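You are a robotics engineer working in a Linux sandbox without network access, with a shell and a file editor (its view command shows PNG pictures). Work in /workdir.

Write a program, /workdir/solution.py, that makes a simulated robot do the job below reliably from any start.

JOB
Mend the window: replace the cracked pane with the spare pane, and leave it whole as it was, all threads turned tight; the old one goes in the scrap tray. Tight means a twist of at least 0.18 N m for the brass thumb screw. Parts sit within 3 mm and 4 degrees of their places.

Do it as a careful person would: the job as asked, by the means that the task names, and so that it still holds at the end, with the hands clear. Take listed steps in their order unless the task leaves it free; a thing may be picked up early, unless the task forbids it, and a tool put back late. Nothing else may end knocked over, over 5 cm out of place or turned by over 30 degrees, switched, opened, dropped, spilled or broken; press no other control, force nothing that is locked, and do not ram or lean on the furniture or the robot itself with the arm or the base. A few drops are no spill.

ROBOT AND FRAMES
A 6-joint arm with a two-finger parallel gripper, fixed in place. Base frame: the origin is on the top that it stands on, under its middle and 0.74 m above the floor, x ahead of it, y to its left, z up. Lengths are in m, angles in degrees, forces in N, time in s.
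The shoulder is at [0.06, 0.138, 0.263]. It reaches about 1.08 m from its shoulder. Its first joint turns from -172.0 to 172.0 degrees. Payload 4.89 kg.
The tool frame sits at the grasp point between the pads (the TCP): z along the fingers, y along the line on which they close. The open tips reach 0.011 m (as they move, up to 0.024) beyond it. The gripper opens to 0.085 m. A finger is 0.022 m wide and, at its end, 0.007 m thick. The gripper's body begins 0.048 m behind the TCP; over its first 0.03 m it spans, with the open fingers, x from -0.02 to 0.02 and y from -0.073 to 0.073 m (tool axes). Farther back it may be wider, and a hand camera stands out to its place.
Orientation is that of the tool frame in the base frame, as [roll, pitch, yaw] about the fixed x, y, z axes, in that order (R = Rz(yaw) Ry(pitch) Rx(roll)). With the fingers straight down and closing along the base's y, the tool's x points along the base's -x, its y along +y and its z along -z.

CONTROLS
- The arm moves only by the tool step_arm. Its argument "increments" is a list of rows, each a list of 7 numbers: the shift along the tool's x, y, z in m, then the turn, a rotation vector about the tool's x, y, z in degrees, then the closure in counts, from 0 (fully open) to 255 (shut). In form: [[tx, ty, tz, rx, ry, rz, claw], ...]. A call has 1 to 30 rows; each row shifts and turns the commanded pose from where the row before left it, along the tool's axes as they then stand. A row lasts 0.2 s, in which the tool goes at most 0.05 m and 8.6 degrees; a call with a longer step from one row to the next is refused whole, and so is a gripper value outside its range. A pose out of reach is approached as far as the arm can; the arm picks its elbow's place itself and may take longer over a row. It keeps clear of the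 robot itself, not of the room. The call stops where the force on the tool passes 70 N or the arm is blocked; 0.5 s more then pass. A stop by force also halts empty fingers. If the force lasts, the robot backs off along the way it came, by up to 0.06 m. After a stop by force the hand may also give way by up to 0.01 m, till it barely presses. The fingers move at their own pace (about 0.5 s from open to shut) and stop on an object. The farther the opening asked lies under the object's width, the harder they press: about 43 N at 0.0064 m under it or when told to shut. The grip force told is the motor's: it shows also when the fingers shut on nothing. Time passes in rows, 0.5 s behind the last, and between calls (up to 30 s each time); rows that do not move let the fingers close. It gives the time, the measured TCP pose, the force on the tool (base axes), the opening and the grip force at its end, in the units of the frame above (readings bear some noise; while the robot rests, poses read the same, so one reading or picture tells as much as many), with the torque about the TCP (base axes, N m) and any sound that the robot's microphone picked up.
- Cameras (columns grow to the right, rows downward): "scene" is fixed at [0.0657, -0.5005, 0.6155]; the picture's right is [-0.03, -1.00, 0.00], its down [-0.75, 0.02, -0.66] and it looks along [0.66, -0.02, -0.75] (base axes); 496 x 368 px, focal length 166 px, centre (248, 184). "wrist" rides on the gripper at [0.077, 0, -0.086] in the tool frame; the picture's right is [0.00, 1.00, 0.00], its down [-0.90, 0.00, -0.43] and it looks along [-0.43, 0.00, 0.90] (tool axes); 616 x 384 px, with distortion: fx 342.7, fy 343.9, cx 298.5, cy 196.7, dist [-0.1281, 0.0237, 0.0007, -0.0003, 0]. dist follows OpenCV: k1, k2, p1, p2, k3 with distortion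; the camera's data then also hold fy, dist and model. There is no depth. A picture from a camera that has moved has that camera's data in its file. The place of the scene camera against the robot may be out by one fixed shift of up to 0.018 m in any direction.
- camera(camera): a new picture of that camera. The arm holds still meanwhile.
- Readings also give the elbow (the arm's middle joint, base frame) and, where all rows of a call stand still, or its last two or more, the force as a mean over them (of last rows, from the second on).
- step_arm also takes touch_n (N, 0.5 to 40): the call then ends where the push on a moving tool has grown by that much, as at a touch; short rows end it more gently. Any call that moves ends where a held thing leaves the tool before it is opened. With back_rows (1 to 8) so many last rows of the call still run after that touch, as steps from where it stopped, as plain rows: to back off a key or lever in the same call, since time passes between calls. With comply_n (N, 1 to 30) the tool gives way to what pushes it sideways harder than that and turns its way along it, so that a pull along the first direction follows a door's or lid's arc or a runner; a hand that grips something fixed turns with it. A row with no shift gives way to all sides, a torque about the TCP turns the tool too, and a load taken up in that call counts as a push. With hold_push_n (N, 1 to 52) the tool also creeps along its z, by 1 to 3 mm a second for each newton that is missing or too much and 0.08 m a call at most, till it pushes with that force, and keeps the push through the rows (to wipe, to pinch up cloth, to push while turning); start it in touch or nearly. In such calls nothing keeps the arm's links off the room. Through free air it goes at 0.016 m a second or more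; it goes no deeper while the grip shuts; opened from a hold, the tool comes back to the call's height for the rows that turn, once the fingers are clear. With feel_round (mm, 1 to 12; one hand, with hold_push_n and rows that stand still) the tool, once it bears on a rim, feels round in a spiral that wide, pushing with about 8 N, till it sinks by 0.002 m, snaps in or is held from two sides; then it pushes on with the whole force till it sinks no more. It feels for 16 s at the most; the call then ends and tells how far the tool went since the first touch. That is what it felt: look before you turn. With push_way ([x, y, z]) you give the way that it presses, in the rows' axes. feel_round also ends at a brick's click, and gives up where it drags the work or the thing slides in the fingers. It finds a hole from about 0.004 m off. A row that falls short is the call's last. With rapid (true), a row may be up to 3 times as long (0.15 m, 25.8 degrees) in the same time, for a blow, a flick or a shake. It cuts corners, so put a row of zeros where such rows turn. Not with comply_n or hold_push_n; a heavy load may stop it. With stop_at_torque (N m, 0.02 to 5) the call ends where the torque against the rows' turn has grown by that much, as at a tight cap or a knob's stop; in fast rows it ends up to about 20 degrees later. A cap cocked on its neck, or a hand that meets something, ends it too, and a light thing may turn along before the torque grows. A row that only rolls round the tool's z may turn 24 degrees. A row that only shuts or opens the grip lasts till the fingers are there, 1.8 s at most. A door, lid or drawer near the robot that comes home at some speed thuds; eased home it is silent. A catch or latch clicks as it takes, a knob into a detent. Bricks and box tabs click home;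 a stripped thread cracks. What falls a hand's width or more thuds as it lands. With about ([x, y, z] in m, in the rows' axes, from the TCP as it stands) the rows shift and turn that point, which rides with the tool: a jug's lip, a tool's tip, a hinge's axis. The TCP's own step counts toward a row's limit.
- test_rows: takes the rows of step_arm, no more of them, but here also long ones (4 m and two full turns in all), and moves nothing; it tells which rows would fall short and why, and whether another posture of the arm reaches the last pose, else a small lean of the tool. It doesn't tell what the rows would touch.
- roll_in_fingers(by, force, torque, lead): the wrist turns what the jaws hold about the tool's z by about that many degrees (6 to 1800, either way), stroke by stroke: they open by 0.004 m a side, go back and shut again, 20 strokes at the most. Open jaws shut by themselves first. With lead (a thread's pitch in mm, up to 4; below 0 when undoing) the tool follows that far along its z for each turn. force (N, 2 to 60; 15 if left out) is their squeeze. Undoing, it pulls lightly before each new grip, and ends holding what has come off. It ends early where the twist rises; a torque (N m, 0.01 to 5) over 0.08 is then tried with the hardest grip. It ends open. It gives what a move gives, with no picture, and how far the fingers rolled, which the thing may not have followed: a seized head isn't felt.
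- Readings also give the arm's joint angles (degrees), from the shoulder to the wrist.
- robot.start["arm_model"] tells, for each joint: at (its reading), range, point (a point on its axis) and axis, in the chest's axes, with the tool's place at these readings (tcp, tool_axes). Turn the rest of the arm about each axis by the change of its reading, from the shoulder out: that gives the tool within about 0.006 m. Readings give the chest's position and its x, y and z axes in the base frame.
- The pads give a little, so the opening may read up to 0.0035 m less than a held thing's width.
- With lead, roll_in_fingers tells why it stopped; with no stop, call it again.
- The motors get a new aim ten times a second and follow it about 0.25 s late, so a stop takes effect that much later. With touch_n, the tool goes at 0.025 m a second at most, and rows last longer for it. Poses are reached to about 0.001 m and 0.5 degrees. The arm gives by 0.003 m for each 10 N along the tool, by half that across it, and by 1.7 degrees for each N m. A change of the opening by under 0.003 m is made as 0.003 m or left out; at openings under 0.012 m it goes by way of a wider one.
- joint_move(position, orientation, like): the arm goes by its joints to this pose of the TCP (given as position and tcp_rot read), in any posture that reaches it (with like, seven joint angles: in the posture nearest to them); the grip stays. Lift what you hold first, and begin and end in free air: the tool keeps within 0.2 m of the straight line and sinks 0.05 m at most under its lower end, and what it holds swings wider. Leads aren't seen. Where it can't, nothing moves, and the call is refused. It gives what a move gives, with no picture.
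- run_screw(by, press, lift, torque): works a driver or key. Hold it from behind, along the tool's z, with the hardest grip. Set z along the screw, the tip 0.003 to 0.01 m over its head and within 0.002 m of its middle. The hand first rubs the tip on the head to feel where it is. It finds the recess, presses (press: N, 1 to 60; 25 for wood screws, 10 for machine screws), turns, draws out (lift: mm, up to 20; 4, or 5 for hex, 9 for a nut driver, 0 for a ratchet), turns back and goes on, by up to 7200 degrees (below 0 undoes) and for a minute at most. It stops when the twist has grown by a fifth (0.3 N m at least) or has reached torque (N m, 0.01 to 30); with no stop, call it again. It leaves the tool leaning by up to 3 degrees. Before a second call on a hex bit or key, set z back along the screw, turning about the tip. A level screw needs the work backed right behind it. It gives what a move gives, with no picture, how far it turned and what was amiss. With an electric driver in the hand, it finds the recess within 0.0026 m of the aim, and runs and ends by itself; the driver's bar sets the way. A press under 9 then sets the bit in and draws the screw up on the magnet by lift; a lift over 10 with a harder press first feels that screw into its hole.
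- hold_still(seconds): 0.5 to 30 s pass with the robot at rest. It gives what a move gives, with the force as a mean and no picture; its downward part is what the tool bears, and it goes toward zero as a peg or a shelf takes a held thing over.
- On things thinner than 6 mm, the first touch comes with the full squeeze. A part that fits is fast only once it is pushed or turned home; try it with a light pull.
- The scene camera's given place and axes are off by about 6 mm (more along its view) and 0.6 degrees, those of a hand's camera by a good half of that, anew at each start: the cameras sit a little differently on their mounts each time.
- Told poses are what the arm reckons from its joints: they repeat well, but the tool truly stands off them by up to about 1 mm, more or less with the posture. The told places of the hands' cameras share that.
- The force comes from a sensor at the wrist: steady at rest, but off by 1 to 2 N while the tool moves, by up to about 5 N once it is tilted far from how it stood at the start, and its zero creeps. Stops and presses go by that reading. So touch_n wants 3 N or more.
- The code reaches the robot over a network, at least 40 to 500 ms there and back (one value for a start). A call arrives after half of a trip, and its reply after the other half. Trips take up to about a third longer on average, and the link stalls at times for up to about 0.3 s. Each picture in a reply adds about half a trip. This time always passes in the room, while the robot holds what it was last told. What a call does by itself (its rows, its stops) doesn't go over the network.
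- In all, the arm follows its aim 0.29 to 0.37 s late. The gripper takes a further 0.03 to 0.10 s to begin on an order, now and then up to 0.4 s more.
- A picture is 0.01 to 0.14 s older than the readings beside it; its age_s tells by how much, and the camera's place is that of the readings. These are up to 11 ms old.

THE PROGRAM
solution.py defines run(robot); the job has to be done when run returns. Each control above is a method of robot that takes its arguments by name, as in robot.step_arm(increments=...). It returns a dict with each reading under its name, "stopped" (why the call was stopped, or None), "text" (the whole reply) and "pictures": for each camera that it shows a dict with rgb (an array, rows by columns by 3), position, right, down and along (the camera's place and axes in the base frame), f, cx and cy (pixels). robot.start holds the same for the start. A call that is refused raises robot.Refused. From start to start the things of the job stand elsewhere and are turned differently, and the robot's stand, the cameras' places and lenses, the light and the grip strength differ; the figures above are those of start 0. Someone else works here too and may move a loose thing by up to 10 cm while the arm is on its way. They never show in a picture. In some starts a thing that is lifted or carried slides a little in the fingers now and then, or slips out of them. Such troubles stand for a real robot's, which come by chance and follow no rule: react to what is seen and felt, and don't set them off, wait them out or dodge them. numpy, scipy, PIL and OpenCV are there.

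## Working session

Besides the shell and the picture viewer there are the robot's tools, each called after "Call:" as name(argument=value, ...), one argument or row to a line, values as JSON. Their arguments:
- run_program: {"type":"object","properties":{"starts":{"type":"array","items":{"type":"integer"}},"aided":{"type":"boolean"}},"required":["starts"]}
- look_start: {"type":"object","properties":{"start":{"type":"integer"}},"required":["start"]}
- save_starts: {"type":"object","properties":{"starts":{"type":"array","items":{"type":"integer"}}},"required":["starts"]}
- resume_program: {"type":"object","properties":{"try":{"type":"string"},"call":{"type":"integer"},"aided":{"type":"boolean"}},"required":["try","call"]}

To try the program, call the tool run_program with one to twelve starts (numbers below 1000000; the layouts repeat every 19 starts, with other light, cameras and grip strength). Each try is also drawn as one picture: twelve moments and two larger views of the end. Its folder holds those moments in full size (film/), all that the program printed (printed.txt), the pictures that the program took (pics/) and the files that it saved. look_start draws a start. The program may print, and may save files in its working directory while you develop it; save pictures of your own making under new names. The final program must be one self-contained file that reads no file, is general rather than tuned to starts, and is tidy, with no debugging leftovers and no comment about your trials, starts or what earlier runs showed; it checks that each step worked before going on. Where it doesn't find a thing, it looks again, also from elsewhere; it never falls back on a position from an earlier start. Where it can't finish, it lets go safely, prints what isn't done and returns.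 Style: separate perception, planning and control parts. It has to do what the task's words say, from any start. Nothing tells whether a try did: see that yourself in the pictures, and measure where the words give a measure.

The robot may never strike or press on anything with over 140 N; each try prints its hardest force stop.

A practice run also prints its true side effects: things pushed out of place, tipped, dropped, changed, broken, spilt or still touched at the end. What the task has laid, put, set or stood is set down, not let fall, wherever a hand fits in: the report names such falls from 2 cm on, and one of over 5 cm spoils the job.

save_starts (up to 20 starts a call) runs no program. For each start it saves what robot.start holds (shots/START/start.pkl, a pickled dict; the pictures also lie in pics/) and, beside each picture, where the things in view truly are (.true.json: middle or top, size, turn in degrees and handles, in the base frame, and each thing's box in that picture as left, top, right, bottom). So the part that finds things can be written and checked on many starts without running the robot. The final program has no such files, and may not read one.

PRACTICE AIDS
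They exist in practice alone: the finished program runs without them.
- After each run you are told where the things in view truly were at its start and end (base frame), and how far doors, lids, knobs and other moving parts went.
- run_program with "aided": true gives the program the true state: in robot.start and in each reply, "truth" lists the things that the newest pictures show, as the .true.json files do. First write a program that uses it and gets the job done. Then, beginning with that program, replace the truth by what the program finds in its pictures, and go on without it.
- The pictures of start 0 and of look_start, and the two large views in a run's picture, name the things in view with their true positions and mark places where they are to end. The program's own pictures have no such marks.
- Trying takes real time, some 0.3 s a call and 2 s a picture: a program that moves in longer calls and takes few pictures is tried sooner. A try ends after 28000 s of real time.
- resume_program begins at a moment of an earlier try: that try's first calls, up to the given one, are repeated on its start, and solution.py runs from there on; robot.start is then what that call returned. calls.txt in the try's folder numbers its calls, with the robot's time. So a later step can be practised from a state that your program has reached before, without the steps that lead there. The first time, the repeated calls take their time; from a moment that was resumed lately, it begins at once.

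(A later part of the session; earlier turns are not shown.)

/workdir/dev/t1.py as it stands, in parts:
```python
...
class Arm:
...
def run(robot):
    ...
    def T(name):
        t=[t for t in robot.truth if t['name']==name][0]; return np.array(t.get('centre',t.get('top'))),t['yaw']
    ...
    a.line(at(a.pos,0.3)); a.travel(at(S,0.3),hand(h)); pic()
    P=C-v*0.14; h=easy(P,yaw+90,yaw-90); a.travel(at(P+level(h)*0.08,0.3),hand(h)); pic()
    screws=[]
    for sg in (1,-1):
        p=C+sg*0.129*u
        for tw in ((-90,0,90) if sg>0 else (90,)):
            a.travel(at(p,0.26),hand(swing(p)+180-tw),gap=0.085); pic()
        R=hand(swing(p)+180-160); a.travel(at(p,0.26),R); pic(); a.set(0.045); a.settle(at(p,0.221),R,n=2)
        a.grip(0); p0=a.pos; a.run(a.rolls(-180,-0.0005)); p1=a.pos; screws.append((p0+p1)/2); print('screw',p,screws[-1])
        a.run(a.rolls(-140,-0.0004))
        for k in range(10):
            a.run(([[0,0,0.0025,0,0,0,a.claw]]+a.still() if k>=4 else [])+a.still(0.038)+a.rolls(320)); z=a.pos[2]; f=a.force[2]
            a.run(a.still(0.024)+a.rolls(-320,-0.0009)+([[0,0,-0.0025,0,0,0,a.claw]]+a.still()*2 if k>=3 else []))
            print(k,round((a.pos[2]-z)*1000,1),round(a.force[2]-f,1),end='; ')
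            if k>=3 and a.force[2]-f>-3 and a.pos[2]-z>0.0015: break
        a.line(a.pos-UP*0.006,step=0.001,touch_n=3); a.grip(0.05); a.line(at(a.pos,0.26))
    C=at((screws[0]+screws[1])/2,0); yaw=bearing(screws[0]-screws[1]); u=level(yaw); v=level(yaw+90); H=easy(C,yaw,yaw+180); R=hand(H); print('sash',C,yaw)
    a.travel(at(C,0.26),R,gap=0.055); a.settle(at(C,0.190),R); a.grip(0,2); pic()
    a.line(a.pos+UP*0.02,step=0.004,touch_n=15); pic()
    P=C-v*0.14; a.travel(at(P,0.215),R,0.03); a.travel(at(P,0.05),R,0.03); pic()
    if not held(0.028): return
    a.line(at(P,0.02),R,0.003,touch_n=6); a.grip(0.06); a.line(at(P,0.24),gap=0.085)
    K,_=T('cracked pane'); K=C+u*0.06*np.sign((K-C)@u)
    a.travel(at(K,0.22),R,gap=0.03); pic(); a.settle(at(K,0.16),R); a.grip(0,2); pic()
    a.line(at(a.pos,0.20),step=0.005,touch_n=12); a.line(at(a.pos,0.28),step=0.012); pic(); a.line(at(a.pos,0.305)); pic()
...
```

Call:
run_program(
  starts=[1,2],
  aided=true,
)

```text
start 1: the program ran to its end; ended at 326 s after 149 calls; force stops 0; side effects: none; picture: runs/010_start1/film.png
truly, at the start (base frame, m): glass pane middle [0.19, -0.63, 0.103], turned 90.0 degrees; spare pane middle [0.143, -0.318, 0.076], turned 81.0 degrees; sash head rail middle [0.19, -0.57, 0.177], turned 90.0 degrees; brass thumb screw middle [0.19, -0.699, 0.185], turned 90.0 degrees; brass thumb screw middle [0.19, -0.441, 0.185], turned 90.0 degrees; cracked pane middle [0.19, -0.51, 0.103], turned 90.0 degrees; tray top [0.17, -0.88, 0.004], turned 90.0 degrees
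truly, at the end (base frame, m): glass pane middle [0.19, -0.63, 0.103], turned 90.0 degrees; spare pane middle [0.19, -0.51, 0.103], turned 90.0 degrees; sash head rail middle [0.19, -0.57, 0.177], turned 90.0 degrees; brass thumb screw middle [0.19, -0.699, 0.19], turned 169.0 degrees; brass thumb screw middle [0.19, -0.441, 0.19], turned 169.0 degrees; cracked pane middle [0.16, -0.916, 0.006], turned 0.0 degrees; tray top [0.17, -0.884, 0.004], turned 90.0 degrees; pane holder middle [0.143, -0.318, 0.02], turned 81.0 degrees; screw block middle [0.25, -0.28, 0.016], turned 90.0 degrees
screw [ 0.19  -0.441  0.   ] [ 0.18995 -0.44095  0.2217 ]
0 0.9 -0.8; 1 0.8 0.2; 2 0.9 -2.9; 3 0.9 -6.7; 4 1.0 -5.6; 5 4.4 -0.5; screw [ 0.19  -0.699  0.   ] [ 0.19005 -0.6991   0.22145]
0 0.8 -0.2; 1 1.2 -1.3; 2 1.0 -1.0; 3 1.0 -5.1; 4 0.8 -7.1; 5 4.0 -1.0; sash [ 0.19     -0.570025  0.      ] 90.02219476143607
pane home [ 0.1901 -0.509   0.1604]
rail home [ 0.1898 -0.5702  0.1901]

start 2: the program ran to its end; ended at 364 s after 155 calls; force stops 0; side effects: none; picture: runs/010_start2/film.png
truly, at the start (base frame, m): glass pane middle [0.523, 0.156, 0.103], turned -135.0 degrees; spare pane middle [0.443, -0.2, 0.076], turned -147.0 degrees; sash head rail middle [0.481, 0.113, 0.177], turned -135.0 degrees; brass thumb screw middle [0.572, 0.204, 0.185], turned -135.0 degrees; brass thumb screw middle [0.39, 0.022, 0.185], turned -135.0 degrees; cracked pane middle [0.438, 0.071, 0.103], turned -135.0 degrees; tray top [0.714, 0.318, 0.004], turned -135.0 degrees
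truly, at the end (base frame, m): glass pane middle [0.523, 0.156, 0.103], turned -135.0 degrees; spare pane middle [0.438, 0.07, 0.103], turned -135.0 degrees; sash head rail middle [0.481, 0.113, 0.177], turned -135.0 degrees; brass thumb screw middle [0.572, 0.204, 0.19], turned -56.0 degrees; brass thumb screw middle [0.39, 0.022, 0.19], turned -54.0 degrees; cracked pane middle [0.737, 0.342, 0.006], turned 135.0 degrees; tray top [0.714, 0.318, 0.004], turned -135.0 degrees; screw block middle [0.233, -0.049, 0.016], turned -135.0 degrees
screw [0.38978323 0.02178323 0.        ] [0.38905 0.02205 0.2207 ]
0 0.9 -1.8; 1 0.9 -3.0; 2 0.9 -3.1; 3 1.0 -8.1; 4 1.2 -6.9; 5 3.6 -0.6; screw [0.57221677 0.20421677 0.        ] [0.5714 0.2042 0.2215]
0 1.0 -2.5; 1 0.9 -2.6; 2 0.9 0.2; 3 0.9 -8.7; 4 1.1 -6.1; 5 3.8 -0.8; sash [0.480225 0.113125 0.      ] -135.03143801029526
pane home [0.4381 0.0704 0.1625]
rail home [0.4807 0.1131 0.1898]
```

```bash
cd /workdir; cat > dev/inhand.py <<'E'
import pickle,sys,numpy as np,glob
from scipy.spatial.transform import Rotation as Rot
for f in sys.argv[1:]:
    L=pickle.load(open(f+'/log.pkl','rb')); print('==',f); prev={}; pw={}
    for e in L:
        if 'position' in e: last=e
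        else: continue
        R=Rot.from_euler('xyz',e['tcp_rot'],degrees=True).as_matrix(); p=np.array(e['position'])
        ex=[l for l in e['text'].split('\n') if not l.startswith(('clock','position','tcp_rot','force','ft_torque','finger_gap','gripper_force','joint','elbow','chest','mean f')) and 'as much as was asked' not in l and 'by the amount asked' not in l]
        if ex: print('  ',e['n'],ex)
        for t in e.get('truth',[]):
            n=t['name']; c=np.array(t.get('centre',t.get('top')))
            if 'screw' in n and 'block' not in n: continue
            loc=R.T@(c-p)
            if e['gripper_force']>8 and e['finger_gap']>0.002 and abs(loc[1])<0.006 and abs(loc[0])<0.04 and abs(loc[2])<0.1 and 'holder' not in n:
                if n not in prev or np.abs(loc-prev[n]).max()>0.0013:
                    print('  ',e['n'],e['clock'],n,'inhand',np.round(loc*1000,1),'tilt',t.get('tilt'),'z',p[2],t['foot_top_z'],'grip',e['gripper_force']); prev[n]=loc
                pw.pop(n,None)
            else:
                if n in prev and n!='cracked pane' and np.abs(loc-prev[n]).max()>0.003: print('  ',e['n'],'LEFT',n,c,t['yaw'],t.get('tilt'),'tcp',p)
                prev.pop(n,None)
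                if n in pw and np.abs(c-pw[n]).max()>0.0025 and n!='cracked pane': print('  ',e['n'],e['clock'],'MOVED',n,pw[n],c,t['yaw'],t.get('tilt'),'tcp',p)
                pw[n]=c
E
python3 dev/inhand.py runs/010*; sed -i "s/^            print(k,round.*$/            pass/; s/; print('screw',p,screws\[-1\])//; s/; print('sash',C,yaw)//" dev/t1.py; cat dev/t1.py dev/log.py > solution.py
```

```text
== runs/010_start1
   65 197.3 sash head rail inhand [-0.   0.1 13.5] tilt 0 z 0.1905 [0.162, 0.192] grip 35.5
   78 216.9 cracked pane inhand [-0.   0.2 56.7] tilt 0 z 0.1597 [0.039, 0.168] grip 32.7
   91 ['the forearm leant on something, up to 82 N', 'hardest press of base, trunk or arm so far: 81 N', 'stops so far: 1', 'stopped in row 17: the arm was blocked (forearm on something outside); the commanded pose is now the measured one']
   92 ['the forearm leant on something, up to 78 N', 'hardest press of base, trunk or arm so far: 81 N', 'stops so far: 2', 'stopped in row 4: the arm was blocked (forearm on something outside); the commanded pose is now the measured one']
   92 242.8 MOVED tray [ 0.17  -0.881  0.004] [ 0.17  -0.884  0.004] 90.0 None tcp [ 0.1564 -0.8758  0.0699]
   92 242.8 MOVED scrap tray [ 0.17  -0.881  0.018] [ 0.17  -0.884  0.018] 90.0 0 tcp [ 0.1564 -0.8758  0.0699]
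   93 ['hardest press of base, trunk or arm so far: 81 N', 'stops so far: 2']
   95 ['hardest press of base, trunk or arm so far: 81 N', 'stops so far: 2']
   96 ['hardest press of base, trunk or arm so far: 81 N', 'stops so far: 2']
   98 ['hardest press of base, trunk or arm so far: 81 N', 'stops so far: 2']
   100 ['hardest press of base, trunk or arm so far: 81 N', 'stops so far: 2']
   102 ['hardest press of base, trunk or arm so far: 81 N', 'stops so far: 2']
   104 ['hardest press of base, trunk or arm so far: 81 N', 'stops so far: 2']
   104 261.0 spare pane inhand [-0.  -0.4 57.5] tilt 0 z 0.1335 [0.012, 0.141] grip 32.0
   106 ['hardest press of base, trunk or arm so far: 81 N', 'stops so far: 2']
   108 ['hardest press of base, trunk or arm so far: 81 N', 'stops so far: 2']
   109 ['hardest press of base, trunk or arm so far: 81 N', 'stops so far: 2']
   111 ['hardest press of base, trunk or arm so far: 81 N', 'stops so far: 2']
   112 ['hardest press of base, trunk or arm so far: 81 N', 'stops so far: 2']
   113 ['hardest press of base, trunk or arm so far: 81 N', 'stops so far: 2']
   114 ['hardest press of base, trunk or arm so far: 81 N', 'stops so far: 2']
   115 ['hardest press of base, trunk or arm so far: 81 N', 'stops so far: 2']
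   116 ['hardest press of base, trunk or arm so far: 81 N', 'stops so far: 2']
   118 ['hardest press of base, trunk or arm so far: 81 N', 'stops so far: 2']
   119 ['hardest press of base, trunk or arm so far: 81 N', 'stops so far: 2']
   121 ['hardest press of base, trunk or arm so far: 81 N', 'stops so far: 2']
   122 ['hardest press of base, trunk or arm so far: 81 N', 'stops so far: 2']
   124 ['hardest press of base, trunk or arm so far: 81 N', 'stops so far: 2']
   126 ['hardest press of base, trunk or arm so far: 81 N', 'stops so far: 2']
   128 ['hardest press of base, trunk or arm so far: 81 N', 'stops so far: 2']
   129 ['hardest press of base, trunk or arm so far: 81 N', 'stops so far: 2']
   130 ['hardest press of base, trunk or arm so far: 81 N', 'stops so far: 2']
   131 ['hardest press of base, trunk or arm so far: 81 N', 'stops so far: 2']
   132 ['hardest press of base, trunk or arm so far: 81 N', 'stops so far: 2']
   133 ['hardest press of base, trunk or arm so far: 81 N', 'stops so far: 2']
   134 ['hardest press of base, trunk or arm so far: 81 N', 'stops so far: 2']
   136 ['hardest press of base, trunk or arm so far: 81 N', 'stops so far: 2']
   136 306.8 sash head rail inhand [ 0.1 -0.5 13.2] tilt 0 z 0.0282 [0.0, 0.03] grip 35.3
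   137 ['hardest press of base, trunk or arm so far: 81 N', 'stops so far: 2']
   139 ['hardest press of base, trunk or arm so far: 81 N', 'stops so far: 2']
   142 ['hardest press of base, trunk or arm so far: 81 N', 'stops so far: 2']
   143 ['hardest press of base, trunk or arm so far: 81 N', 'stops so far: 2']
   144 ['hardest press of base, trunk or arm so far: 81 N', 'stops so far: 2']
   146 ['hardest press of base, trunk or arm so far: 81 N', 'stops so far: 2']
   147 ['hardest press of base, trunk or arm so far: 81 N', 'stops so far: 2']
   148 ['hardest press of base, trunk or arm so far: 81 N', 'stops so far: 2']
== runs/010_start2
   70 212.5 sash head rail inhand [-0.3 -0.6 13.5] tilt 0 z 0.1905 [0.162, 0.192] grip 29.8
   85 237.9 cracked pane inhand [-0.5  0.1 57.8] tilt 0 z 0.1608 [0.039, 0.168] grip 27.0
   116 295.5 spare pane inhand [-0.2 -0.5 57. ] tilt 0 z 0.133 [0.012, 0.141] grip 26.3
   130 317.0 spare pane inhand [ 0.3 -0.4 59. ] tilt 0 z 0.274 [0.151, 0.28] grip 26.4
   143 343.6 sash head rail inhand [ 0.2 -0.1 12.6] tilt 0 z 0.0276 [0.0, 0.03] grip 30.3
```

Call:
run_program(
  starts=[3,4,5,6,7,8,9,10,11,12,13,14],
  aided=true,
)

```text
start 3: the program ran to its end; ended at 280 s after 128 calls; force stops 0; side effects: rg pane1 is still touched; picture: runs/011_start3/film.png
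truly, at the start (base frame, m): glass pane middle [0.34, -0.58, 0.103], turned 90.0 degrees; spare pane middle [0.253, -0.182, 0.076], turned 98.0 degrees; sash head rail middle [0.34, -0.52, 0.177], turned 90.0 degrees; brass thumb screw middle [0.34, -0.649, 0.185], turned 90.0 degrees; brass thumb screw middle [0.34, -0.391, 0.185], turned 90.0 degrees; cracked pane middle [0.34, -0.46, 0.103], turned 90.0 degrees; tray top [0.32, -0.83, 0.004], turned 90.0 degrees
truly, at the end (base frame, m): glass pane middle [0.34, -0.58, 0.103], turned 90.0 degrees; spare pane middle [0.34, -0.461, 0.161], turned 90.0 degrees; sash head rail middle [0.48, -0.52, 0.015], turned 90.0 degrees; brass thumb screw middle [0.48, -0.649, 0.029], turned 169.0 degrees; brass thumb screw middle [0.48, -0.391, 0.029], turned 170.0 degrees; cracked pane middle [0.32, -0.863, 0.006], turned 180.0 degrees; tray top [0.32, -0.83, 0.004], turned 90.0 degrees; screw block middle [0.4, -0.23, 0.016], turned 90.0 degrees; pane holder middle [0.252, -0.182, 0.02], turned 98.0 degrees; scrap tray middle [0.32, -0.83, 0.018], turned 90.0 degrees
pane blocked [ 0.3397 -0.4596  0.2834] [0.11 0.07 0.02]
None
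pane home [ 0.3386 -0.4606  0.2187]

start 4: the program ran to its end; ended at 357 s after 156 calls; force stops 0; side effects: none; picture: runs/011_start4/film.png
truly, at the start (base frame, m): glass pane middle [0.34, -0.58, 0.103], turned 90.0 degrees; spare pane middle [0.194, -0.345, 0.076], turned 86.0 degrees; sash head rail middle [0.34, -0.52, 0.177], turned 90.0 degrees; brass thumb screw middle [0.34, -0.649, 0.185], turned 90.0 degrees; brass thumb screw middle [0.34, -0.391, 0.185], turned 90.0 degrees; cracked pane middle [0.34, -0.46, 0.103], turned 90.0 degrees; tray top [0.32, -0.83, 0.004], turned 90.0 degrees; window sash leaflet middle [0.018, -0.876, 0.133], turned 78.0 degrees
truly, at the end (base frame, m): glass pane middle [0.34, -0.58, 0.103], turned 90.0 degrees; spare pane middle [0.34, -0.46, 0.103], turned 90.0 degrees; sash head rail middle [0.34, -0.52, 0.177], turned 90.0 degrees; brass thumb screw middle [0.34, -0.649, 0.19], turned 165.0 degrees; brass thumb screw middle [0.34, -0.391, 0.19], turned 168.0 degrees; cracked pane middle [0.32, -0.863, 0.006], turned 180.0 degrees; tray top [0.32, -0.83, 0.004], turned 90.0 degrees; pane holder middle [0.193, -0.345, 0.02], turned 86.0 degrees; screw block middle [0.4, -0.23, 0.016], turned 90.0 degrees
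pane blocked [ 0.3404 -0.4602  0.2826] [-0.03  0.11 -0.01]
None
pane home [ 0.3406 -0.4604  0.1608]
rail home [ 0.341  -0.5199  0.1903]

start 5: the program ran to its end; ended at 295 s after 141 calls; force stops 0; side effects: none; picture: runs/011_start5/film.png
truly, at the start (base frame, m): glass pane middle [0.289, -0.629, 0.103], turned 90.0 degrees; spare pane middle [0.168, -0.302, 0.076], turned 108.0 degrees; sash head rail middle [0.289, -0.569, 0.177], turned 90.0 degrees; brass thumb screw middle [0.289, -0.698, 0.184], turned 90.0 degrees; brass thumb screw middle [0.289, -0.44, 0.184], turned 90.0 degrees; cracked pane middle [0.289, -0.509, 0.103], turned 90.0 degrees; tray top [0.269, -0.879, 0.004], turned 90.0 degrees
truly, at the end (base frame, m): glass pane middle [0.289, -0.629, 0.103], turned 90.0 degrees; spare pane middle [0.289, -0.51, 0.103], turned 90.0 degrees; sash head rail middle [0.289, -0.569, 0.177], turned 90.0 degrees; brass thumb screw middle [0.289, -0.698, 0.19], turned 158.0 degrees; brass thumb screw middle [0.289, -0.44, 0.19], turned 168.0 degrees; cracked pane middle [0.269, -0.912, 0.006], turned -180.0 degrees; tray top [0.269, -0.88, 0.004], turned 90.0 degrees; pane holder middle [0.167, -0.303, 0.02], turned 108.0 degrees; window sash leaflet middle [0.017, -0.832, 0.133], turned 98.0 degrees; screw block middle [0.349, -0.279, 0.016], turned 90.0 degrees
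pane home [ 0.289  -0.5092  0.1598]
rail home [ 0.2894 -0.5694  0.1907]

start 6: the program ran to its end; ended at 315 s after 153 calls; force stops 0; side effects: none; picture: runs/011_start6/film.png
truly, at the start (base frame, m): glass pane middle [0.11, 0.63, 0.103], turned -90.0 degrees; spare pane middle [0.274, 0.258, 0.076], turned -107.0 degrees; sash head rail middle [0.11, 0.57, 0.177], turned -90.0 degrees; brass thumb screw middle [0.11, 0.699, 0.185], turned -90.0 degrees; brass thumb screw middle [0.11, 0.441, 0.185], turned -90.0 degrees; cracked pane middle [0.11, 0.51, 0.103], turned -90.0 degrees; tray top [0.13, 0.88, 0.004], turned -90.0 degrees
truly, at the end (base frame, m): glass pane middle [0.11, 0.63, 0.103], turned -90.0 degrees; spare pane middle [0.11, 0.511, 0.103], turned -90.0 degrees; sash head rail middle [0.11, 0.57, 0.177], turned -90.0 degrees; brass thumb screw middle [0.11, 0.699, 0.19], turned -10.0 degrees; brass thumb screw middle [0.11, 0.441, 0.19], turned -9.0 degrees; cracked pane middle [0.131, 0.914, 0.006], turned -180.0 degrees; tray top [0.13, 0.881, 0.004], turned -90.0 degrees; screw block middle [0.05, 0.28, 0.016], turned -90.0 degrees
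pane home [0.1097 0.5104 0.1598]
rail home [0.1095 0.5703 0.1905]

start 7: the program ran to its end; ended at 303 s after 151 calls; force stops 0; side effects: none; picture: runs/011_start7/film.png
truly, at the start (base frame, m): glass pane middle [0.29, -0.63, 0.103], turned 90.0 degrees; spare pane middle [0.124, -0.3, 0.076], turned 55.0 degrees; sash head rail middle [0.29, -0.57, 0.177], turned 90.0 degrees; brass thumb screw middle [0.29, -0.699, 0.184], turned 90.0 degrees; brass thumb screw middle [0.29, -0.441, 0.184], turned 90.0 degrees; cracked pane middle [0.29, -0.51, 0.103], turned 90.0 degrees; tray top [0.27, -0.88, 0.004], turned 90.0 degrees
truly, at the end (base frame, m): glass pane middle [0.29, -0.629, 0.103], turned 90.0 degrees; spare pane middle [0.29, -0.51, 0.103], turned 90.0 degrees; sash head rail middle [0.29, -0.57, 0.177], turned 90.0 degrees; brass thumb screw middle [0.29, -0.699, 0.19], turned 169.0 degrees; brass thumb screw middle [0.29, -0.441, 0.19], turned 168.0 degrees; cracked pane middle [0.27, -0.913, 0.006], turned -180.0 degrees; tray top [0.27, -0.88, 0.004], turned 90.0 degrees; screw block middle [0.35, -0.28, 0.016], turned 90.0 degrees; pane holder middle [0.123, -0.3, 0.02], turned 55.0 degrees
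pane home [ 0.2906 -0.5097  0.1599]
rail home [ 0.2901 -0.5701  0.1903]

start 8: the program ran to its end; ended at 358 s after 153 calls; force stops 0; side effects: none; picture: runs/011_start8/film.png
truly, at the start (base frame, m): glass pane middle [0.29, -0.58, 0.103], turned 90.0 degrees; spare pane middle [0.251, -0.252, 0.076], turned 98.0 degrees; sash head rail middle [0.29, -0.52, 0.177], turned 90.0 degrees; brass thumb screw middle [0.29, -0.649, 0.184], turned 90.0 degrees; brass thumb screw middle [0.29, -0.391, 0.184], turned 90.0 degrees; cracked pane middle [0.29, -0.46, 0.103], turned 90.0 degrees; tray top [0.27, -0.83, 0.004], turned 90.0 degrees
truly, at the end (base frame, m): glass pane middle [0.29, -0.58, 0.103], turned 90.0 degrees; spare pane middle [0.29, -0.459, 0.103], turned 90.0 degrees; sash head rail middle [0.29, -0.52, 0.177], turned 90.0 degrees; brass thumb screw middle [0.29, -0.649, 0.19], turned 164.0 degrees; brass thumb screw middle [0.29, -0.391, 0.19], turned 164.0 degrees; cracked pane middle [0.271, -0.862, 0.006], turned 180.0 degrees; tray top [0.27, -0.83, 0.004], turned 90.0 degrees; pane holder middle [0.251, -0.252, 0.02], turned 98.0 degrees; screw block middle [0.35, -0.23, 0.016], turned 90.0 degrees
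pane blocked [ 0.29   -0.4592  0.2823] [-0.01 -0.09 -0.02]
None
pane home [ 0.29   -0.4591  0.1598]
rail home [ 0.2895 -0.5187  0.1903]

start 9: the program ran to its end; ended at 329 s after 146 calls; force stops 0; side effects: none; picture: runs/011_start9/film.png
truly, at the start (base frame, m): glass pane middle [0.289, -0.629, 0.103], turned 90.0 degrees; spare pane middle [0.101, -0.343, 0.076], turned 98.0 degrees; sash head rail middle [0.289, -0.569, 0.177], turned 90.0 degrees; brass thumb screw middle [0.289, -0.698, 0.184], turned 90.0 degrees; brass thumb screw middle [0.289, -0.44, 0.184], turned 90.0 degrees; cracked pane middle [0.289, -0.509, 0.103], turned 90.0 degrees; tray top [0.269, -0.879, 0.004], turned 90.0 degrees
truly, at the end (base frame, m): glass pane middle [0.289, -0.629, 0.103], turned 90.0 degrees; spare pane middle [0.289, -0.509, 0.103], turned 90.0 degrees; sash head rail middle [0.289, -0.57, 0.177], turned 90.0 degrees; brass thumb screw middle [0.289, -0.698, 0.19], turned 166.0 degrees; brass thumb screw middle [0.289, -0.44, 0.19], turned 167.0 degrees; cracked pane middle [0.268, -0.912, 0.006], turned -180.0 degrees; tray top [0.269, -0.88, 0.004], turned 90.0 degrees; pane holder middle [0.101, -0.343, 0.02], turned 98.0 degrees; window sash leaflet middle [0.013, -0.814, 0.133], turned 82.0 degrees; screw block middle [0.349, -0.279, 0.016], turned 90.0 degrees
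pane home [ 0.2885 -0.5096  0.1604]
rail home [ 0.2878 -0.5692  0.1909]

start 10: the program ran to its end; ended at 367 s after 151 calls; force stops 0; side effects: none; picture: runs/011_start10/film.png
truly, at the start (base frame, m): glass pane middle [0.239, -0.58, 0.103], turned 90.0 degrees; spare pane middle [0.142, -0.31, 0.076], turned 94.0 degrees; sash head rail middle [0.239, -0.52, 0.177], turned 90.0 degrees; brass thumb screw middle [0.239, -0.649, 0.185], turned 90.0 degrees; brass thumb screw middle [0.239, -0.391, 0.185], turned 90.0 degrees; cracked pane middle [0.239, -0.46, 0.103], turned 90.0 degrees; tray top [0.219, -0.83, 0.004], turned 90.0 degrees
truly, at the end (base frame, m): glass pane middle [0.239, -0.58, 0.103], turned 90.0 degrees; spare pane middle [0.239, -0.46, 0.103], turned 90.0 degrees; sash head rail middle [0.239, -0.52, 0.177], turned 90.0 degrees; brass thumb screw middle [0.239, -0.649, 0.19], turned 168.0 degrees; brass thumb screw middle [0.239, -0.391, 0.19], turned 168.0 degrees; cracked pane middle [0.21, -0.863, 0.006], turned -180.0 degrees; tray top [0.219, -0.831, 0.004], turned 90.0 degrees; pane holder middle [0.142, -0.31, 0.02], turned 94.0 degrees; screw block middle [0.299, -0.23, 0.016], turned 90.0 degrees
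pane home [ 0.2388 -0.4606  0.1603]
rail home [ 0.2387 -0.5199  0.1901]

start 11: the program ran to its end; ended at 348 s after 147 calls; force stops 0; side effects: none; picture: runs/011_start11/film.png
truly, at the start (base frame, m): glass pane middle [0.289, -0.629, 0.103], turned 90.0 degrees; spare pane middle [0.183, -0.275, 0.076], turned 110.0 degrees; sash head rail middle [0.289, -0.569, 0.177], turned 90.0 degrees; brass thumb screw middle [0.289, -0.698, 0.184], turned 90.0 degrees; brass thumb screw middle [0.289, -0.44, 0.184], turned 90.0 degrees; cracked pane middle [0.289, -0.509, 0.103], turned 90.0 degrees; tray top [0.269, -0.879, 0.004], turned 90.0 degrees
truly, at the end (base frame, m): glass pane middle [0.289, -0.629, 0.103], turned 90.0 degrees; spare pane middle [0.289, -0.509, 0.103], turned 90.0 degrees; sash head rail middle [0.289, -0.569, 0.177], turned 90.0 degrees; brass thumb screw middle [0.289, -0.698, 0.19], turned 168.0 degrees; brass thumb screw middle [0.289, -0.44, 0.19], turned 171.0 degrees; cracked pane middle [0.27, -0.912, 0.006], turned -180.0 degrees; tray top [0.269, -0.88, 0.004], turned 90.0 degrees; screw block middle [0.349, -0.279, 0.016], turned 90.0 degrees; pane holder middle [0.182, -0.276, 0.02], turned 110.0 degrees
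pane home [ 0.2892 -0.5099  0.1781]
rail home [ 0.2889 -0.5693  0.1905]

start 12: the program ran to its end; ended at 317 s after 146 calls; force stops 0; side effects: none; picture: runs/011_start12/film.png
truly, at the start (base frame, m): glass pane middle [0.453, 0.085, 0.103], turned -135.0 degrees; spare pane middle [0.312, -0.285, 0.076], turned -150.0 degrees; sash head rail middle [0.41, 0.042, 0.177], turned -135.0 degrees; brass thumb screw middle [0.501, 0.134, 0.185], turned -135.0 degrees; brass thumb screw middle [0.319, -0.049, 0.185], turned -135.0 degrees; cracked pane middle [0.368, 0.0, 0.103], turned -135.0 degrees; tray top [0.643, 0.247, 0.004], turned -135.0 degrees
truly, at the end (base frame, m): glass pane middle [0.453, 0.085, 0.103], turned -135.0 degrees; spare pane middle [0.368, 0.0, 0.103], turned 45.0 degrees; sash head rail middle [0.41, 0.043, 0.177], turned -135.0 degrees; brass thumb screw middle [0.501, 0.134, 0.19], turned -58.0 degrees; brass thumb screw middle [0.319, -0.049, 0.19], turned -58.0 degrees; cracked pane middle [0.668, 0.27, 0.006], turned 135.0 degrees; tray top [0.644, 0.248, 0.004], turned -135.0 degrees; screw block middle [0.163, -0.12, 0.016], turned -135.0 degrees; window sash leaflet middle [0.757, 0.05, 0.133], turned -132.0 degrees
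pane home [0.368  0.0006 0.1602]
rail home [0.41   0.0423 0.1897]

start 13: the program ran to its end; ended at 316 s after 158 calls; force stops 0; side effects: none; picture: runs/011_start13/film.png
truly, at the start (base frame, m): glass pane middle [0.34, -0.58, 0.103], turned 90.0 degrees; spare pane middle [0.16, -0.343, 0.076], turned 128.0 degrees; sash head rail middle [0.34, -0.52, 0.177], turned 90.0 degrees; brass thumb screw middle [0.34, -0.649, 0.185], turned 90.0 degrees; brass thumb screw middle [0.34, -0.391, 0.185], turned 90.0 degrees; cracked pane middle [0.34, -0.46, 0.103], turned 90.0 degrees; tray top [0.32, -0.83, 0.004], turned 90.0 degrees
truly, at the end (base frame, m): glass pane middle [0.34, -0.58, 0.103], turned 90.0 degrees; spare pane middle [0.34, -0.46, 0.103], turned 90.0 degrees; sash head rail middle [0.34, -0.52, 0.177], turned 90.0 degrees; brass thumb screw middle [0.34, -0.649, 0.19], turned 169.0 degrees; brass thumb screw middle [0.34, -0.391, 0.19], turned 170.0 degrees; cracked pane middle [0.318, -0.863, 0.006], turned 180.0 degrees; tray top [0.32, -0.83, 0.004], turned 90.0 degrees; pane holder middle [0.159, -0.343, 0.02], turned 128.0 degrees; screw block middle [0.4, -0.23, 0.016], turned 90.0 degrees
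pane home [ 0.3401 -0.4602  0.1598]
rail home [ 0.3403 -0.52    0.1912]

start 14: the program ran to its end; ended at 339 s after 148 calls; force stops 0; side effects: none; picture: runs/011_start14/film.png
truly, at the start (base frame, m): glass pane middle [0.29, -0.63, 0.103], turned 90.0 degrees; spare pane middle [0.115, -0.33, 0.076], turned 58.0 degrees; sash head rail middle [0.29, -0.57, 0.177], turned 90.0 degrees; brass thumb screw middle [0.29, -0.699, 0.184], turned 90.0 degrees; brass thumb screw middle [0.29, -0.441, 0.184], turned 90.0 degrees; cracked pane middle [0.29, -0.51, 0.103], turned 90.0 degrees; tray top [0.27, -0.88, 0.004], turned 90.0 degrees; screw block middle [0.35, -0.28, 0.016], turned 90.0 degrees
truly, at the end (base frame, m): glass pane middle [0.29, -0.629, 0.103], turned 90.0 degrees; spare pane middle [0.29, -0.51, 0.103], turned 90.0 degrees; sash head rail middle [0.29, -0.57, 0.177], turned 90.0 degrees; brass thumb screw middle [0.29, -0.699, 0.19], turned 166.0 degrees; brass thumb screw middle [0.29, -0.441, 0.19], turned 165.0 degrees; cracked pane middle [0.269, -0.912, 0.006], turned -180.0 degrees; tray top [0.27, -0.88, 0.004], turned 90.0 degrees; pane holder middle [0.115, -0.33, 0.02], turned 58.0 degrees; screw block middle [0.35, -0.28, 0.016], turned 90.0 degrees
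pane home [ 0.2905 -0.5099  0.1656]
rail home [ 0.2904 -0.5701  0.1907]
```

```bash
cd /workdir; python3 dev/inhand.py runs/011*
```

```text
== runs/011_start10
   68 213.2 sash head rail inhand [ 0.5  0.3 13. ] tilt 0 z 0.19 [0.162, 0.192] grip 37.8
   81 236.6 cracked pane inhand [-0.2  0.5 57.1] tilt 0 z 0.1601 [0.039, 0.168] grip 34.7
   94 ['the forearm leant on something, up to 45 N', 'hardest press of base, trunk or arm so far: 45 N']
   95 ['the forearm leant on something, up to 79 N', 'hardest press of base, trunk or arm so far: 77 N', 'stops so far: 1', 'stopped in row 3: the arm was blocked (forearm on something outside); the commanded pose is now the measured one']
   96 ['hardest press of base, trunk or arm so far: 77 N', 'stops so far: 1']
   98 ['hardest press of base, trunk or arm so far: 77 N', 'stops so far: 1']
   99 ['hardest press of base, trunk or arm so far: 77 N', 'stops so far: 1']
   100 ['hardest press of base, trunk or arm so far: 77 N', 'stops so far: 1']
   102 ['hardest press of base, trunk or arm so far: 77 N', 'stops so far: 1']
   104 ['hardest press of base, trunk or arm so far: 77 N', 'stops so far: 1']
   106 ['hardest press of base, trunk or arm so far: 77 N', 'stops so far: 1']
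   107 ['hardest press of base, trunk or arm so far: 77 N', 'stops so far: 1']
   109 ['hardest press of base, trunk or arm so far: 77 N', 'stops so far: 1']
   109 293.5 spare pane inhand [ 1.1 -0.2 57.5] tilt 0 z 0.1335 [0.012, 0.141] grip 34.0
   111 ['hardest press of base, trunk or arm so far: 77 N', 'stops so far: 1']
   113 ['hardest press of base, trunk or arm so far: 77 N', 'stops so far: 1']
   114 ['hardest press of base, trunk or arm so far: 77 N', 'stops so far: 1']
   116 ['hardest press of base, trunk or arm so far: 77 N', 'stops so far: 1']
   117 ['hardest press of base, trunk or arm so far: 77 N', 'stops so far: 1']
   118 ['hardest press of base, trunk or arm so far: 77 N', 'stops so far: 1']
   119 ['hardest press of base, trunk or arm so far: 77 N', 'stops so far: 1']
   121 ['hardest press of base, trunk or arm so far: 77 N', 'stops so far: 1']
   122 ['hardest press of base, trunk or arm so far: 77 N', 'stops so far: 1']
   124 ['hardest press of base, trunk or arm so far: 77 N', 'stops so far: 1']
   125 ['hardest press of base, trunk or arm so far: 77 N', 'stops so far: 1']
   127 ['hardest press of base, trunk or arm so far: 77 N', 'stops so far: 1']
   129 ['hardest press of base, trunk or arm so far: 77 N', 'stops so far: 1']
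   131 ['hardest press of base, trunk or arm so far: 77 N', 'stops so far: 1']
   132 ['hardest press of base, trunk or arm so far: 77 N', 'stops so far: 1']
   133 ['hardest press of base, trunk or arm so far: 77 N', 'stops so far: 1']
   134 ['hardest press of base, trunk or arm so far: 77 N', 'stops so far: 1']
   135 ['hardest press of base, trunk or arm so far: 77 N', 'stops so far: 1']
   136 ['hardest press of base, trunk or arm so far: 77 N', 'stops so far: 1']
   137 ['hardest press of base, trunk or arm so far: 77 N', 'stops so far: 1']
   139 ['hardest press of base, trunk or arm so far: 77 N', 'stops so far: 1']
   139 345.9 sash head rail inhand [ 0.3 -0.3 12.8] tilt 1 z 0.0278 [0.0, 0.03] grip 37.8
   140 ['hardest press of base, trunk or arm so far: 77 N', 'stops so far: 1']
   142 ['hardest press of base, trunk or arm so far: 77 N', 'stops so far: 1']
   145 ['hardest press of base, trunk or arm so far: 77 N', 'stops so far: 1']
   146 ['hardest press of base, trunk or arm so far: 77 N', 'stops so far: 1']
   148 ['hardest press of base, trunk or arm so far: 77 N', 'stops so far: 1']
   149 ['hardest press of base, trunk or arm so far: 77 N', 'stops so far: 1']
   150 ['hardest press of base, trunk or arm so far: 77 N', 'stops so far: 1']
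== runs/011_start11
   66 204.2 sash head rail inhand [ 0.4 -0.  12.9] tilt 0 z 0.1899 [0.162, 0.192] grip 41.7
   79 226.2 cracked pane inhand [ 0.2 -0.1 56.9] tilt 0 z 0.1599 [0.039, 0.168] grip 38.0
   106 280.1 spare pane inhand [-0.2  0.2 56.5] tilt 0 z 0.1325 [0.012, 0.141] grip 38.3
   122 LEFT spare pane [ 0.289 -0.509  0.103] 90.0 0 tcp [ 0.2902 -0.5094  0.1779]
   134 326.9 sash head rail inhand [-0.5  0.  13.2] tilt 0 z 0.0282 [0.0, 0.03] grip 41.7
== runs/011_start12
   65 188.2 sash head rail inhand [ 0.9  0.3 13.2] tilt 0 z 0.1902 [0.162, 0.192] grip 29.2
   78 207.8 cracked pane inhand [-0.5  0.2 57.3] tilt 0 z 0.1603 [0.039, 0.168] grip 26.2
   92 ['the forearm leant on something, up to 56 N', 'hardest press of base, trunk or arm so far: 55 N']
   93 ['the forearm leant on something, up to 55 N', 'hardest press of base, trunk or arm so far: 55 N']
   95 ['hardest press of base, trunk or arm so far: 55 N']
   96 ['hardest press of base, trunk or arm so far: 55 N']
   98 ['hardest press of base, trunk or arm so far: 55 N']
   100 ['hardest press of base, trunk or arm so far: 55 N']
   102 ['hardest press of base, trunk or arm so far: 55 N']
   104 ['hardest press of base, trunk or arm so far: 55 N']
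   104 251.6 spare pane inhand [ 0.2  0.5 57.4] tilt 0 z 0.1334 [0.012, 0.141] grip 26.7
   106 ['hardest press of base, trunk or arm so far: 55 N']
   108 ['hardest press of base, trunk or arm so far: 55 N']
   109 ['hardest press of base, trunk or arm so far: 55 N']
   110 ['hardest press of base, trunk or arm so far: 55 N']
   112 ['hardest press of base, trunk or arm so far: 55 N']
   113 ['hardest press of base, trunk or arm so far: 55 N']
   114 ['hardest press of base, trunk or arm so far: 55 N']
   115 ['hardest press of base, trunk or arm so far: 55 N']
   116 ['hardest press of base, trunk or arm so far: 55 N']
   117 ['hardest press of base, trunk or arm so far: 55 N']
   119 ['hardest press of base, trunk or arm so far: 55 N']
   120 ['hardest press of base, trunk or arm so far: 55 N']
   122 ['hardest press of base, trunk or arm so far: 55 N']
   123 ['hardest press of base, trunk or arm so far: 55 N']
   125 ['hardest press of base, trunk or arm so far: 55 N']
   127 ['hardest press of base, trunk or arm so far: 55 N']
   129 ['hardest press of base, trunk or arm so far: 55 N']
   130 ['hardest press of base, trunk or arm so far: 55 N']
   131 ['hardest press of base, trunk or arm so far: 55 N']
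   132 ['hardest press of base, trunk or arm so far: 55 N']
   134 ['hardest press of base, trunk or arm so far: 55 N']
   134 299.4 sash head rail inhand [-0.1  0.  12.3] tilt 0 z 0.0273 [0.0, 0.03] grip 29.9
   135 ['hardest press of base, trunk or arm so far: 55 N']
   137 ['hardest press of base, trunk or arm so far: 55 N']
   140 ['hardest press of base, trunk or arm so far: 55 N']
   141 ['hardest press of base, trunk or arm so far: 55 N']
   143 ['hardest press of base, trunk or arm so far: 55 N']
   144 ['hardest press of base, trunk or arm so far: 55 N']
   145 ['hardest press of base, trunk or arm so far: 55 N']
== runs/011_start13
   67 187.6 sash head rail inhand [ 0.   0.1 13.3] tilt 0 z 0.1903 [0.162, 0.192] grip 30.2
   85 210.3 cracked pane inhand [ 1.  -0.7 56.6] tilt 0 z 0.1596 [0.039, 0.168] grip 27.5
   112 255.0 spare pane inhand [ 0.4  0.2 57. ] tilt 0 z 0.133 [0.012, 0.141] grip 27.6
   144 297.8 sash head rail inhand [ 0.5 -0.2 13.8] tilt 0 z 0.0288 [0.0, 0.03] grip 31.0
== runs/011_start14
   64 199.3 sash head rail inhand [-0.4 -0.  12.7] tilt 0 z 0.1897 [0.162, 0.192] grip 39.5
   77 221.0 cracked pane inhand [-0.1 -0.3 57.2] tilt 0 z 0.1602 [0.039, 0.168] grip 36.6
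   90 ['the forearm leant on something, up to 8 N']
   91 ['the forearm leant on something, up to 17 N']
   92 ['the forearm leant on something, up to 10 N']
   103 268.2 spare pane inhand [-0.2 -0.1 56.6] tilt 0 z 0.1326 [0.012, 0.141] grip 36.3
   107 273.0 spare pane inhand [-0.6  0.  61.9] tilt 0 z 0.3049 [0.178, 0.307] grip 36.7
   135 318.7 sash head rail inhand [-0.4  0.3 13.3] tilt 0 z 0.0283 [0.0, 0.03] grip 39.9
== runs/011_start3
   70 185.6 sash head rail inhand [ 0.1  0.5 13.2] tilt 0 z 0.1902 [0.162, 0.192] grip 35.6
   83 204.2 cracked pane inhand [-0.4  0.4 56.3] tilt 0 z 0.1593 [0.039, 0.168] grip 32.5
   114 251.3 spare pane inhand [ 1.2  0.6 57.7] tilt 0 z 0.1337 [0.012, 0.141] grip 32.2
   126 ['the tool went since the first touch: [-0.0014, 0.0003, -0.0514]']
== runs/011_start4
   67 200.5 sash head rail inhand [ 0.3 -0.  13.6] tilt 0 z 0.1906 [0.162, 0.192] grip 35.9
   80 222.6 cracked pane inhand [-0.2 -0.4 56.9] tilt 0 z 0.1599 [0.039, 0.168] grip 32.6
   111 276.7 spare pane inhand [ 0.2 -0.5 57.5] tilt 0 z 0.1335 [0.012, 0.141] grip 32.3
   139 331.2 sash head rail inhand [-0.1 -1.  13.1] tilt 1 z 0.0281 [0.0, 0.03] grip 36.0
== runs/011_start5
   64 184.6 sash head rail inhand [ 0.6 -0.1 13. ] tilt 0 z 0.19 [0.162, 0.192] grip 29.4
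   77 201.8 cracked pane inhand [ 0.4 -0.3 57.3] tilt 0 z 0.1603 [0.039, 0.168] grip 26.8
   104 245.0 spare pane inhand [-0.5  0.1 57.1] tilt 0 z 0.1331 [0.012, 0.141] grip 26.6
   128 278.6 sash head rail inhand [-0.4  0.  12.9] tilt 0 z 0.0279 [0.0, 0.03] grip 29.8
== runs/011_start6
   71 192.7 sash head rail inhand [-0.3 -0.6 12.6] tilt 0 z 0.1896 [0.162, 0.192] grip 38.4
   84 211.7 cracked pane inhand [-0.3 -0.1 56.6] tilt 0 z 0.1596 [0.039, 0.168] grip 33.9
   97 ['the forearm leant on something, up to 79 N', 'hardest press of base, trunk or arm so far: 77 N', 'stops so far: 1', 'stopped in row 17: the arm was blocked (forearm on something outside); the commanded pose is now the measured one']
   98 ['the forearm leant on something, up to 25 N', 'hardest press of base, trunk or arm so far: 77 N', 'stops so far: 2', 'stopped in row 3: the arm was blocked (forearm on something outside); the commanded pose is now the measured one']
   99 ['the forearm leant on something, up to 9 N', 'hardest press of base, trunk or arm so far: 77 N', 'stops so far: 2']
   101 ['hardest press of base, trunk or arm so far: 77 N', 'stops so far: 2']
   102 ['hardest press of base, trunk or arm so far: 77 N', 'stops so far: 2']
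   104 ['hardest press of base, trunk or arm so far: 77 N', 'stops so far: 2']
   106 ['hardest press of base, trunk or arm so far: 77 N', 'stops so far: 2']
   108 ['hardest press of base, trunk or arm so far: 77 N', 'stops so far: 2']
   110 ['hardest press of base, trunk or arm so far: 77 N', 'stops so far: 2']
   110 254.3 spare pane inhand [-0.2  0.1 56.8] tilt 0 z 0.1328 [0.012, 0.141] grip 34.3
   112 ['hardest press of base, trunk or arm so far: 77 N', 'stops so far: 2']
   114 ['hardest press of base, trunk or arm so far: 77 N', 'stops so far: 2']
   115 ['hardest press of base, trunk or arm so far: 77 N', 'stops so far: 2']
   117 ['hardest press of base, trunk or arm so far: 77 N', 'stops so far: 2']
   119 ['hardest press of base, trunk or arm so far: 77 N', 'stops so far: 2']
   120 ['hardest press of base, trunk or arm so far: 77 N', 'stops so far: 2']
   122 ['hardest press of base, trunk or arm so far: 77 N', 'stops so far: 2']
   123 ['hardest press of base, trunk or arm so far: 77 N', 'stops so far: 2']
   125 ['hardest press of base, trunk or arm so far: 77 N', 'stops so far: 2']
   127 ['hardest press of base, trunk or arm so far: 77 N', 'stops so far: 2']
   129 ['hardest press of base, trunk or arm so far: 77 N', 'stops so far: 2']
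   130 ['hardest press of base, trunk or arm so far: 77 N', 'stops so far: 2']
   131 ['hardest press of base, trunk or arm so far: 77 N', 'stops so far: 2']
   132 ['hardest press of base, trunk or arm so far: 77 N', 'stops so far: 2']
   133 ['hardest press of base, trunk or arm so far: 77 N', 'stops so far: 2']
   134 ['hardest press of base, trunk or arm so far: 77 N', 'stops so far: 2']
   136 ['hardest press of base, trunk or arm so far: 77 N', 'stops so far: 2']
   136 293.6 sash head rail inhand [ 0.3 -0.6 13.5] tilt 0 z 0.0285 [0.0, 0.03] grip 38.0
   137 ['hardest press of base, trunk or arm so far: 77 N', 'stops so far: 2']
   139 ['hardest press of base, trunk or arm so far: 77 N', 'stops so far: 2']
   142 ['hardest press of base, trunk or arm so far: 77 N', 'stops so far: 2']
   143 ['hardest press of base, trunk or arm so far: 77 N', 'stops so far: 2']
   144 ['hardest press of base, trunk or arm so far: 77 N', 'stops so far: 2']
   145 ['hardest press of base, trunk or arm so far: 77 N', 'stops so far: 2']
   146 ['hardest press of base, trunk or arm so far: 77 N', 'stops so far: 2']
   147 ['hardest press of base, trunk or arm so far: 77 N', 'stops so far: 2']
   148 ['hardest press of base, trunk or arm so far: 77 N', 'stops so far: 2']
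   150 ['hardest press of base, trunk or arm so far: 77 N', 'stops so far: 2']
   151 ['hardest press of base, trunk or arm so far: 77 N', 'stops so far: 2']
   152 ['hardest press of base, trunk or arm so far: 77 N', 'stops so far: 2']
== runs/011_start7
   67 184.8 sash head rail inhand [-0.4 -0.1 13.5] tilt 0 z 0.1905 [0.162, 0.192] grip 32.9
   81 203.7 cracked pane inhand [-0.3  0.3 57.1] tilt 0 z 0.1601 [0.039, 0.168] grip 29.5
   94 ['the forearm leant on something, up to 12 N']
   95 ['the forearm leant on something, up to 22 N', 'stops so far: 1', 'stopped in row 8: the arm was blocked; the commanded pose is now the measured one']
   96 ['the forearm leant on something, up to 10 N', 'stops so far: 1']
   98 ['stops so far: 1']
   99 ['stops so far: 1']
   101 ['stops so far: 1']
   103 ['stops so far: 1']
   105 ['stops so far: 1']
   106 ['stops so far: 1']
   108 ['stops so far: 1']
   108 244.7 spare pane inhand [-0.1  0.1 56.7] tilt 0 z 0.1327 [0.012, 0.141] grip 29.7
   110 ['stops so far: 1']
   112 ['stops so far: 1']
   113 ['stops so far: 1']
   115 ['stops so far: 1']
   116 ['stops so far: 1']
   117 ['stops so far: 1']
   119 ['stops so far: 1']
   120 ['stops so far: 1']
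   122 ['stops so far: 1']
   123 ['stops so far: 1']
   125 ['stops so far: 1']
   127 ['stops so far: 1']
   129 ['stops so far: 1']
   130 ['stops so far: 1']
   131 ['stops so far: 1']
   132 ['stops so far: 1']
   134 ['stops so far: 1']
   134 282.0 sash head rail inhand [-0.   0.2 13.3] tilt 0 z 0.0283 [0.0, 0.03] grip 32.6
   135 ['stops so far: 1']
   137 ['stops so far: 1']
   140 ['stops so far: 1']
   141 ['stops so far: 1']
   142 ['stops so far: 1']
   143 ['stops so far: 1']
   144 ['stops so far: 1']
   145 ['stops so far: 1']
   146 ['stops so far: 1']
   148 ['stops so far: 1']
   149 ['stops so far: 1']
   150 ['stops so far: 1']
== runs/011_start8
   69 202.4 sash head rail inhand [-1.6  0.4 12.3] tilt 0 z 0.1893 [0.162, 0.192] grip 33.7
   87 230.4 cracked pane inhand [-1.5  0.4 58. ] tilt 0 z 0.161 [0.039, 0.168] grip 30.2
   94 243.1 cracked pane inhand [-0.6 -1.  57.4] tilt 15 z 0.3043 [0.186, 0.312] grip 31.1
   113 279.8 spare pane inhand [-0.1 -0.4 56.9] tilt 0 z 0.1329 [0.012, 0.141] grip 30.5
   123 ['the tool went since the first touch: [0.0005, -0.0006, -0.0536]']
   136 331.3 sash head rail inhand [-0.3  0.9 13.2] tilt 1 z 0.0282 [0.0, 0.03] grip 33.3
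== runs/011_start9
   64 193.7 sash head rail inhand [ 0.1  1.  13.5] tilt 0 z 0.1905 [0.162, 0.192] grip 35.9
   82 220.0 cracked pane inhand [ 1.3  0.7 57. ] tilt 0 z 0.16 [0.039, 0.168] grip 32.4
   89 231.9 cracked pane inhand [-0.4  0.1 62.7] tilt 15 z 0.3056 [0.182, 0.308] grip 31.8
   95 ['the forearm leant on something, up to 18 N']
   96 ['the forearm leant on something, up to 38 N', 'stops so far: 1', 'stopped in row 7: the arm was blocked (forearm on something outside); the commanded pose is now the measured one']
   97 ['the forearm leant on something, up to 9 N', 'stops so far: 1']
   99 ['stops so far: 1']
   100 ['stops so far: 1']
   101 ['stops so far: 1']
   103 ['stops so far: 1']
   105 ['stops so far: 1']
   107 ['stops so far: 1']
   109 ['stops so far: 1']
   109 269.2 spare pane inhand [-0.1  0.5 57.5] tilt 0 z 0.1335 [0.012, 0.141] grip 32.3
   111 ['stops so far: 1']
   113 ['stops so far: 1']
   114 ['stops so far: 1']
   116 ['stops so far: 1']
   118 ['stops so far: 1']
   119 ['stops so far: 1']
   121 ['stops so far: 1']
   122 ['stops so far: 1']
   124 ['stops so far: 1']
   126 ['stops so far: 1']
   128 ['stops so far: 1']
   129 ['stops so far: 1']
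   131 ['stops so far: 1']
   131 306.6 sash head rail inhand [-0.1  1.1 13.3] tilt 0 z 0.0283 [0.0, 0.03] grip 35.7
   132 ['stops so far: 1']
   134 ['stops so far: 1']
   137 ['stops so far: 1']
   138 ['stops so far: 1']
   139 ['stops so far: 1']
   140 ['stops so far: 1']
   141 ['stops so far: 1']
   143 ['stops so far: 1']
   144 ['stops so far: 1']
   145 ['stops so far: 1']
```

```bash
cd /workdir; sed -i "s/'chest','mean f'))/'chest','mean f','hardest','stops so'))/" dev/inhand.py; cat > dev/data.py <<'E'
import pickle,cv2,numpy as np,glob
def load(run):
    L=pickle.load(open(run+'/log.pkl','rb')); out=[]
    for e in L:
        if 'position' in e: last=e
        for c,p in e.get('pictures',{}).items():
            out.append(dict(cam=c,n=e['n'],who=e['who'],pic={**p,'rgb':cv2.imdecode(p['rgb'],1)},truth=e.get('truth'),arm=last,run=run))
    return out
def thing(e,name,i=0):
    t=[t for t in e['truth'] if t['name']==name][i]; return np.array(t.get('centre',t.get('top'))),t['yaw']
def sheet(ims,cols,sc,out='/workdir/pics/s.png'):
    r=[]
    for im,tag in ims:
        im=cv2.resize(np.ascontiguousarray(im),(int(616*sc),int(384*sc)),interpolation=cv2.INTER_AREA if sc<1 else cv2.INTER_CUBIC)
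        if im.ndim==2: im=np.dstack([im]*3)
        cv2.putText(im,str(tag),(3,12),0,0.4,(255,255,0),1); r.append(im)
    while len(r)%cols: r.append(r[0]*0)
    cv2.imwrite(out,np.vstack([np.hstack(r[i:i+cols]) for i in range(0,len(r),cols)])[:,:,::-1])
E
python3 -c "
import sys; sys.path.insert(0,'dev')
from data import *
ims=[]
for r in ['010_start2','011_start6','011_start7','011_start12','011_start13']:
    D=load('runs/'+r)
    for i in (2,3,4,5): ims.append((D[i]['pic']['rgb'],r[4:]+' '+str(i)))
sheet(ims,4,0.66)
"
```

```text
(no output)
```

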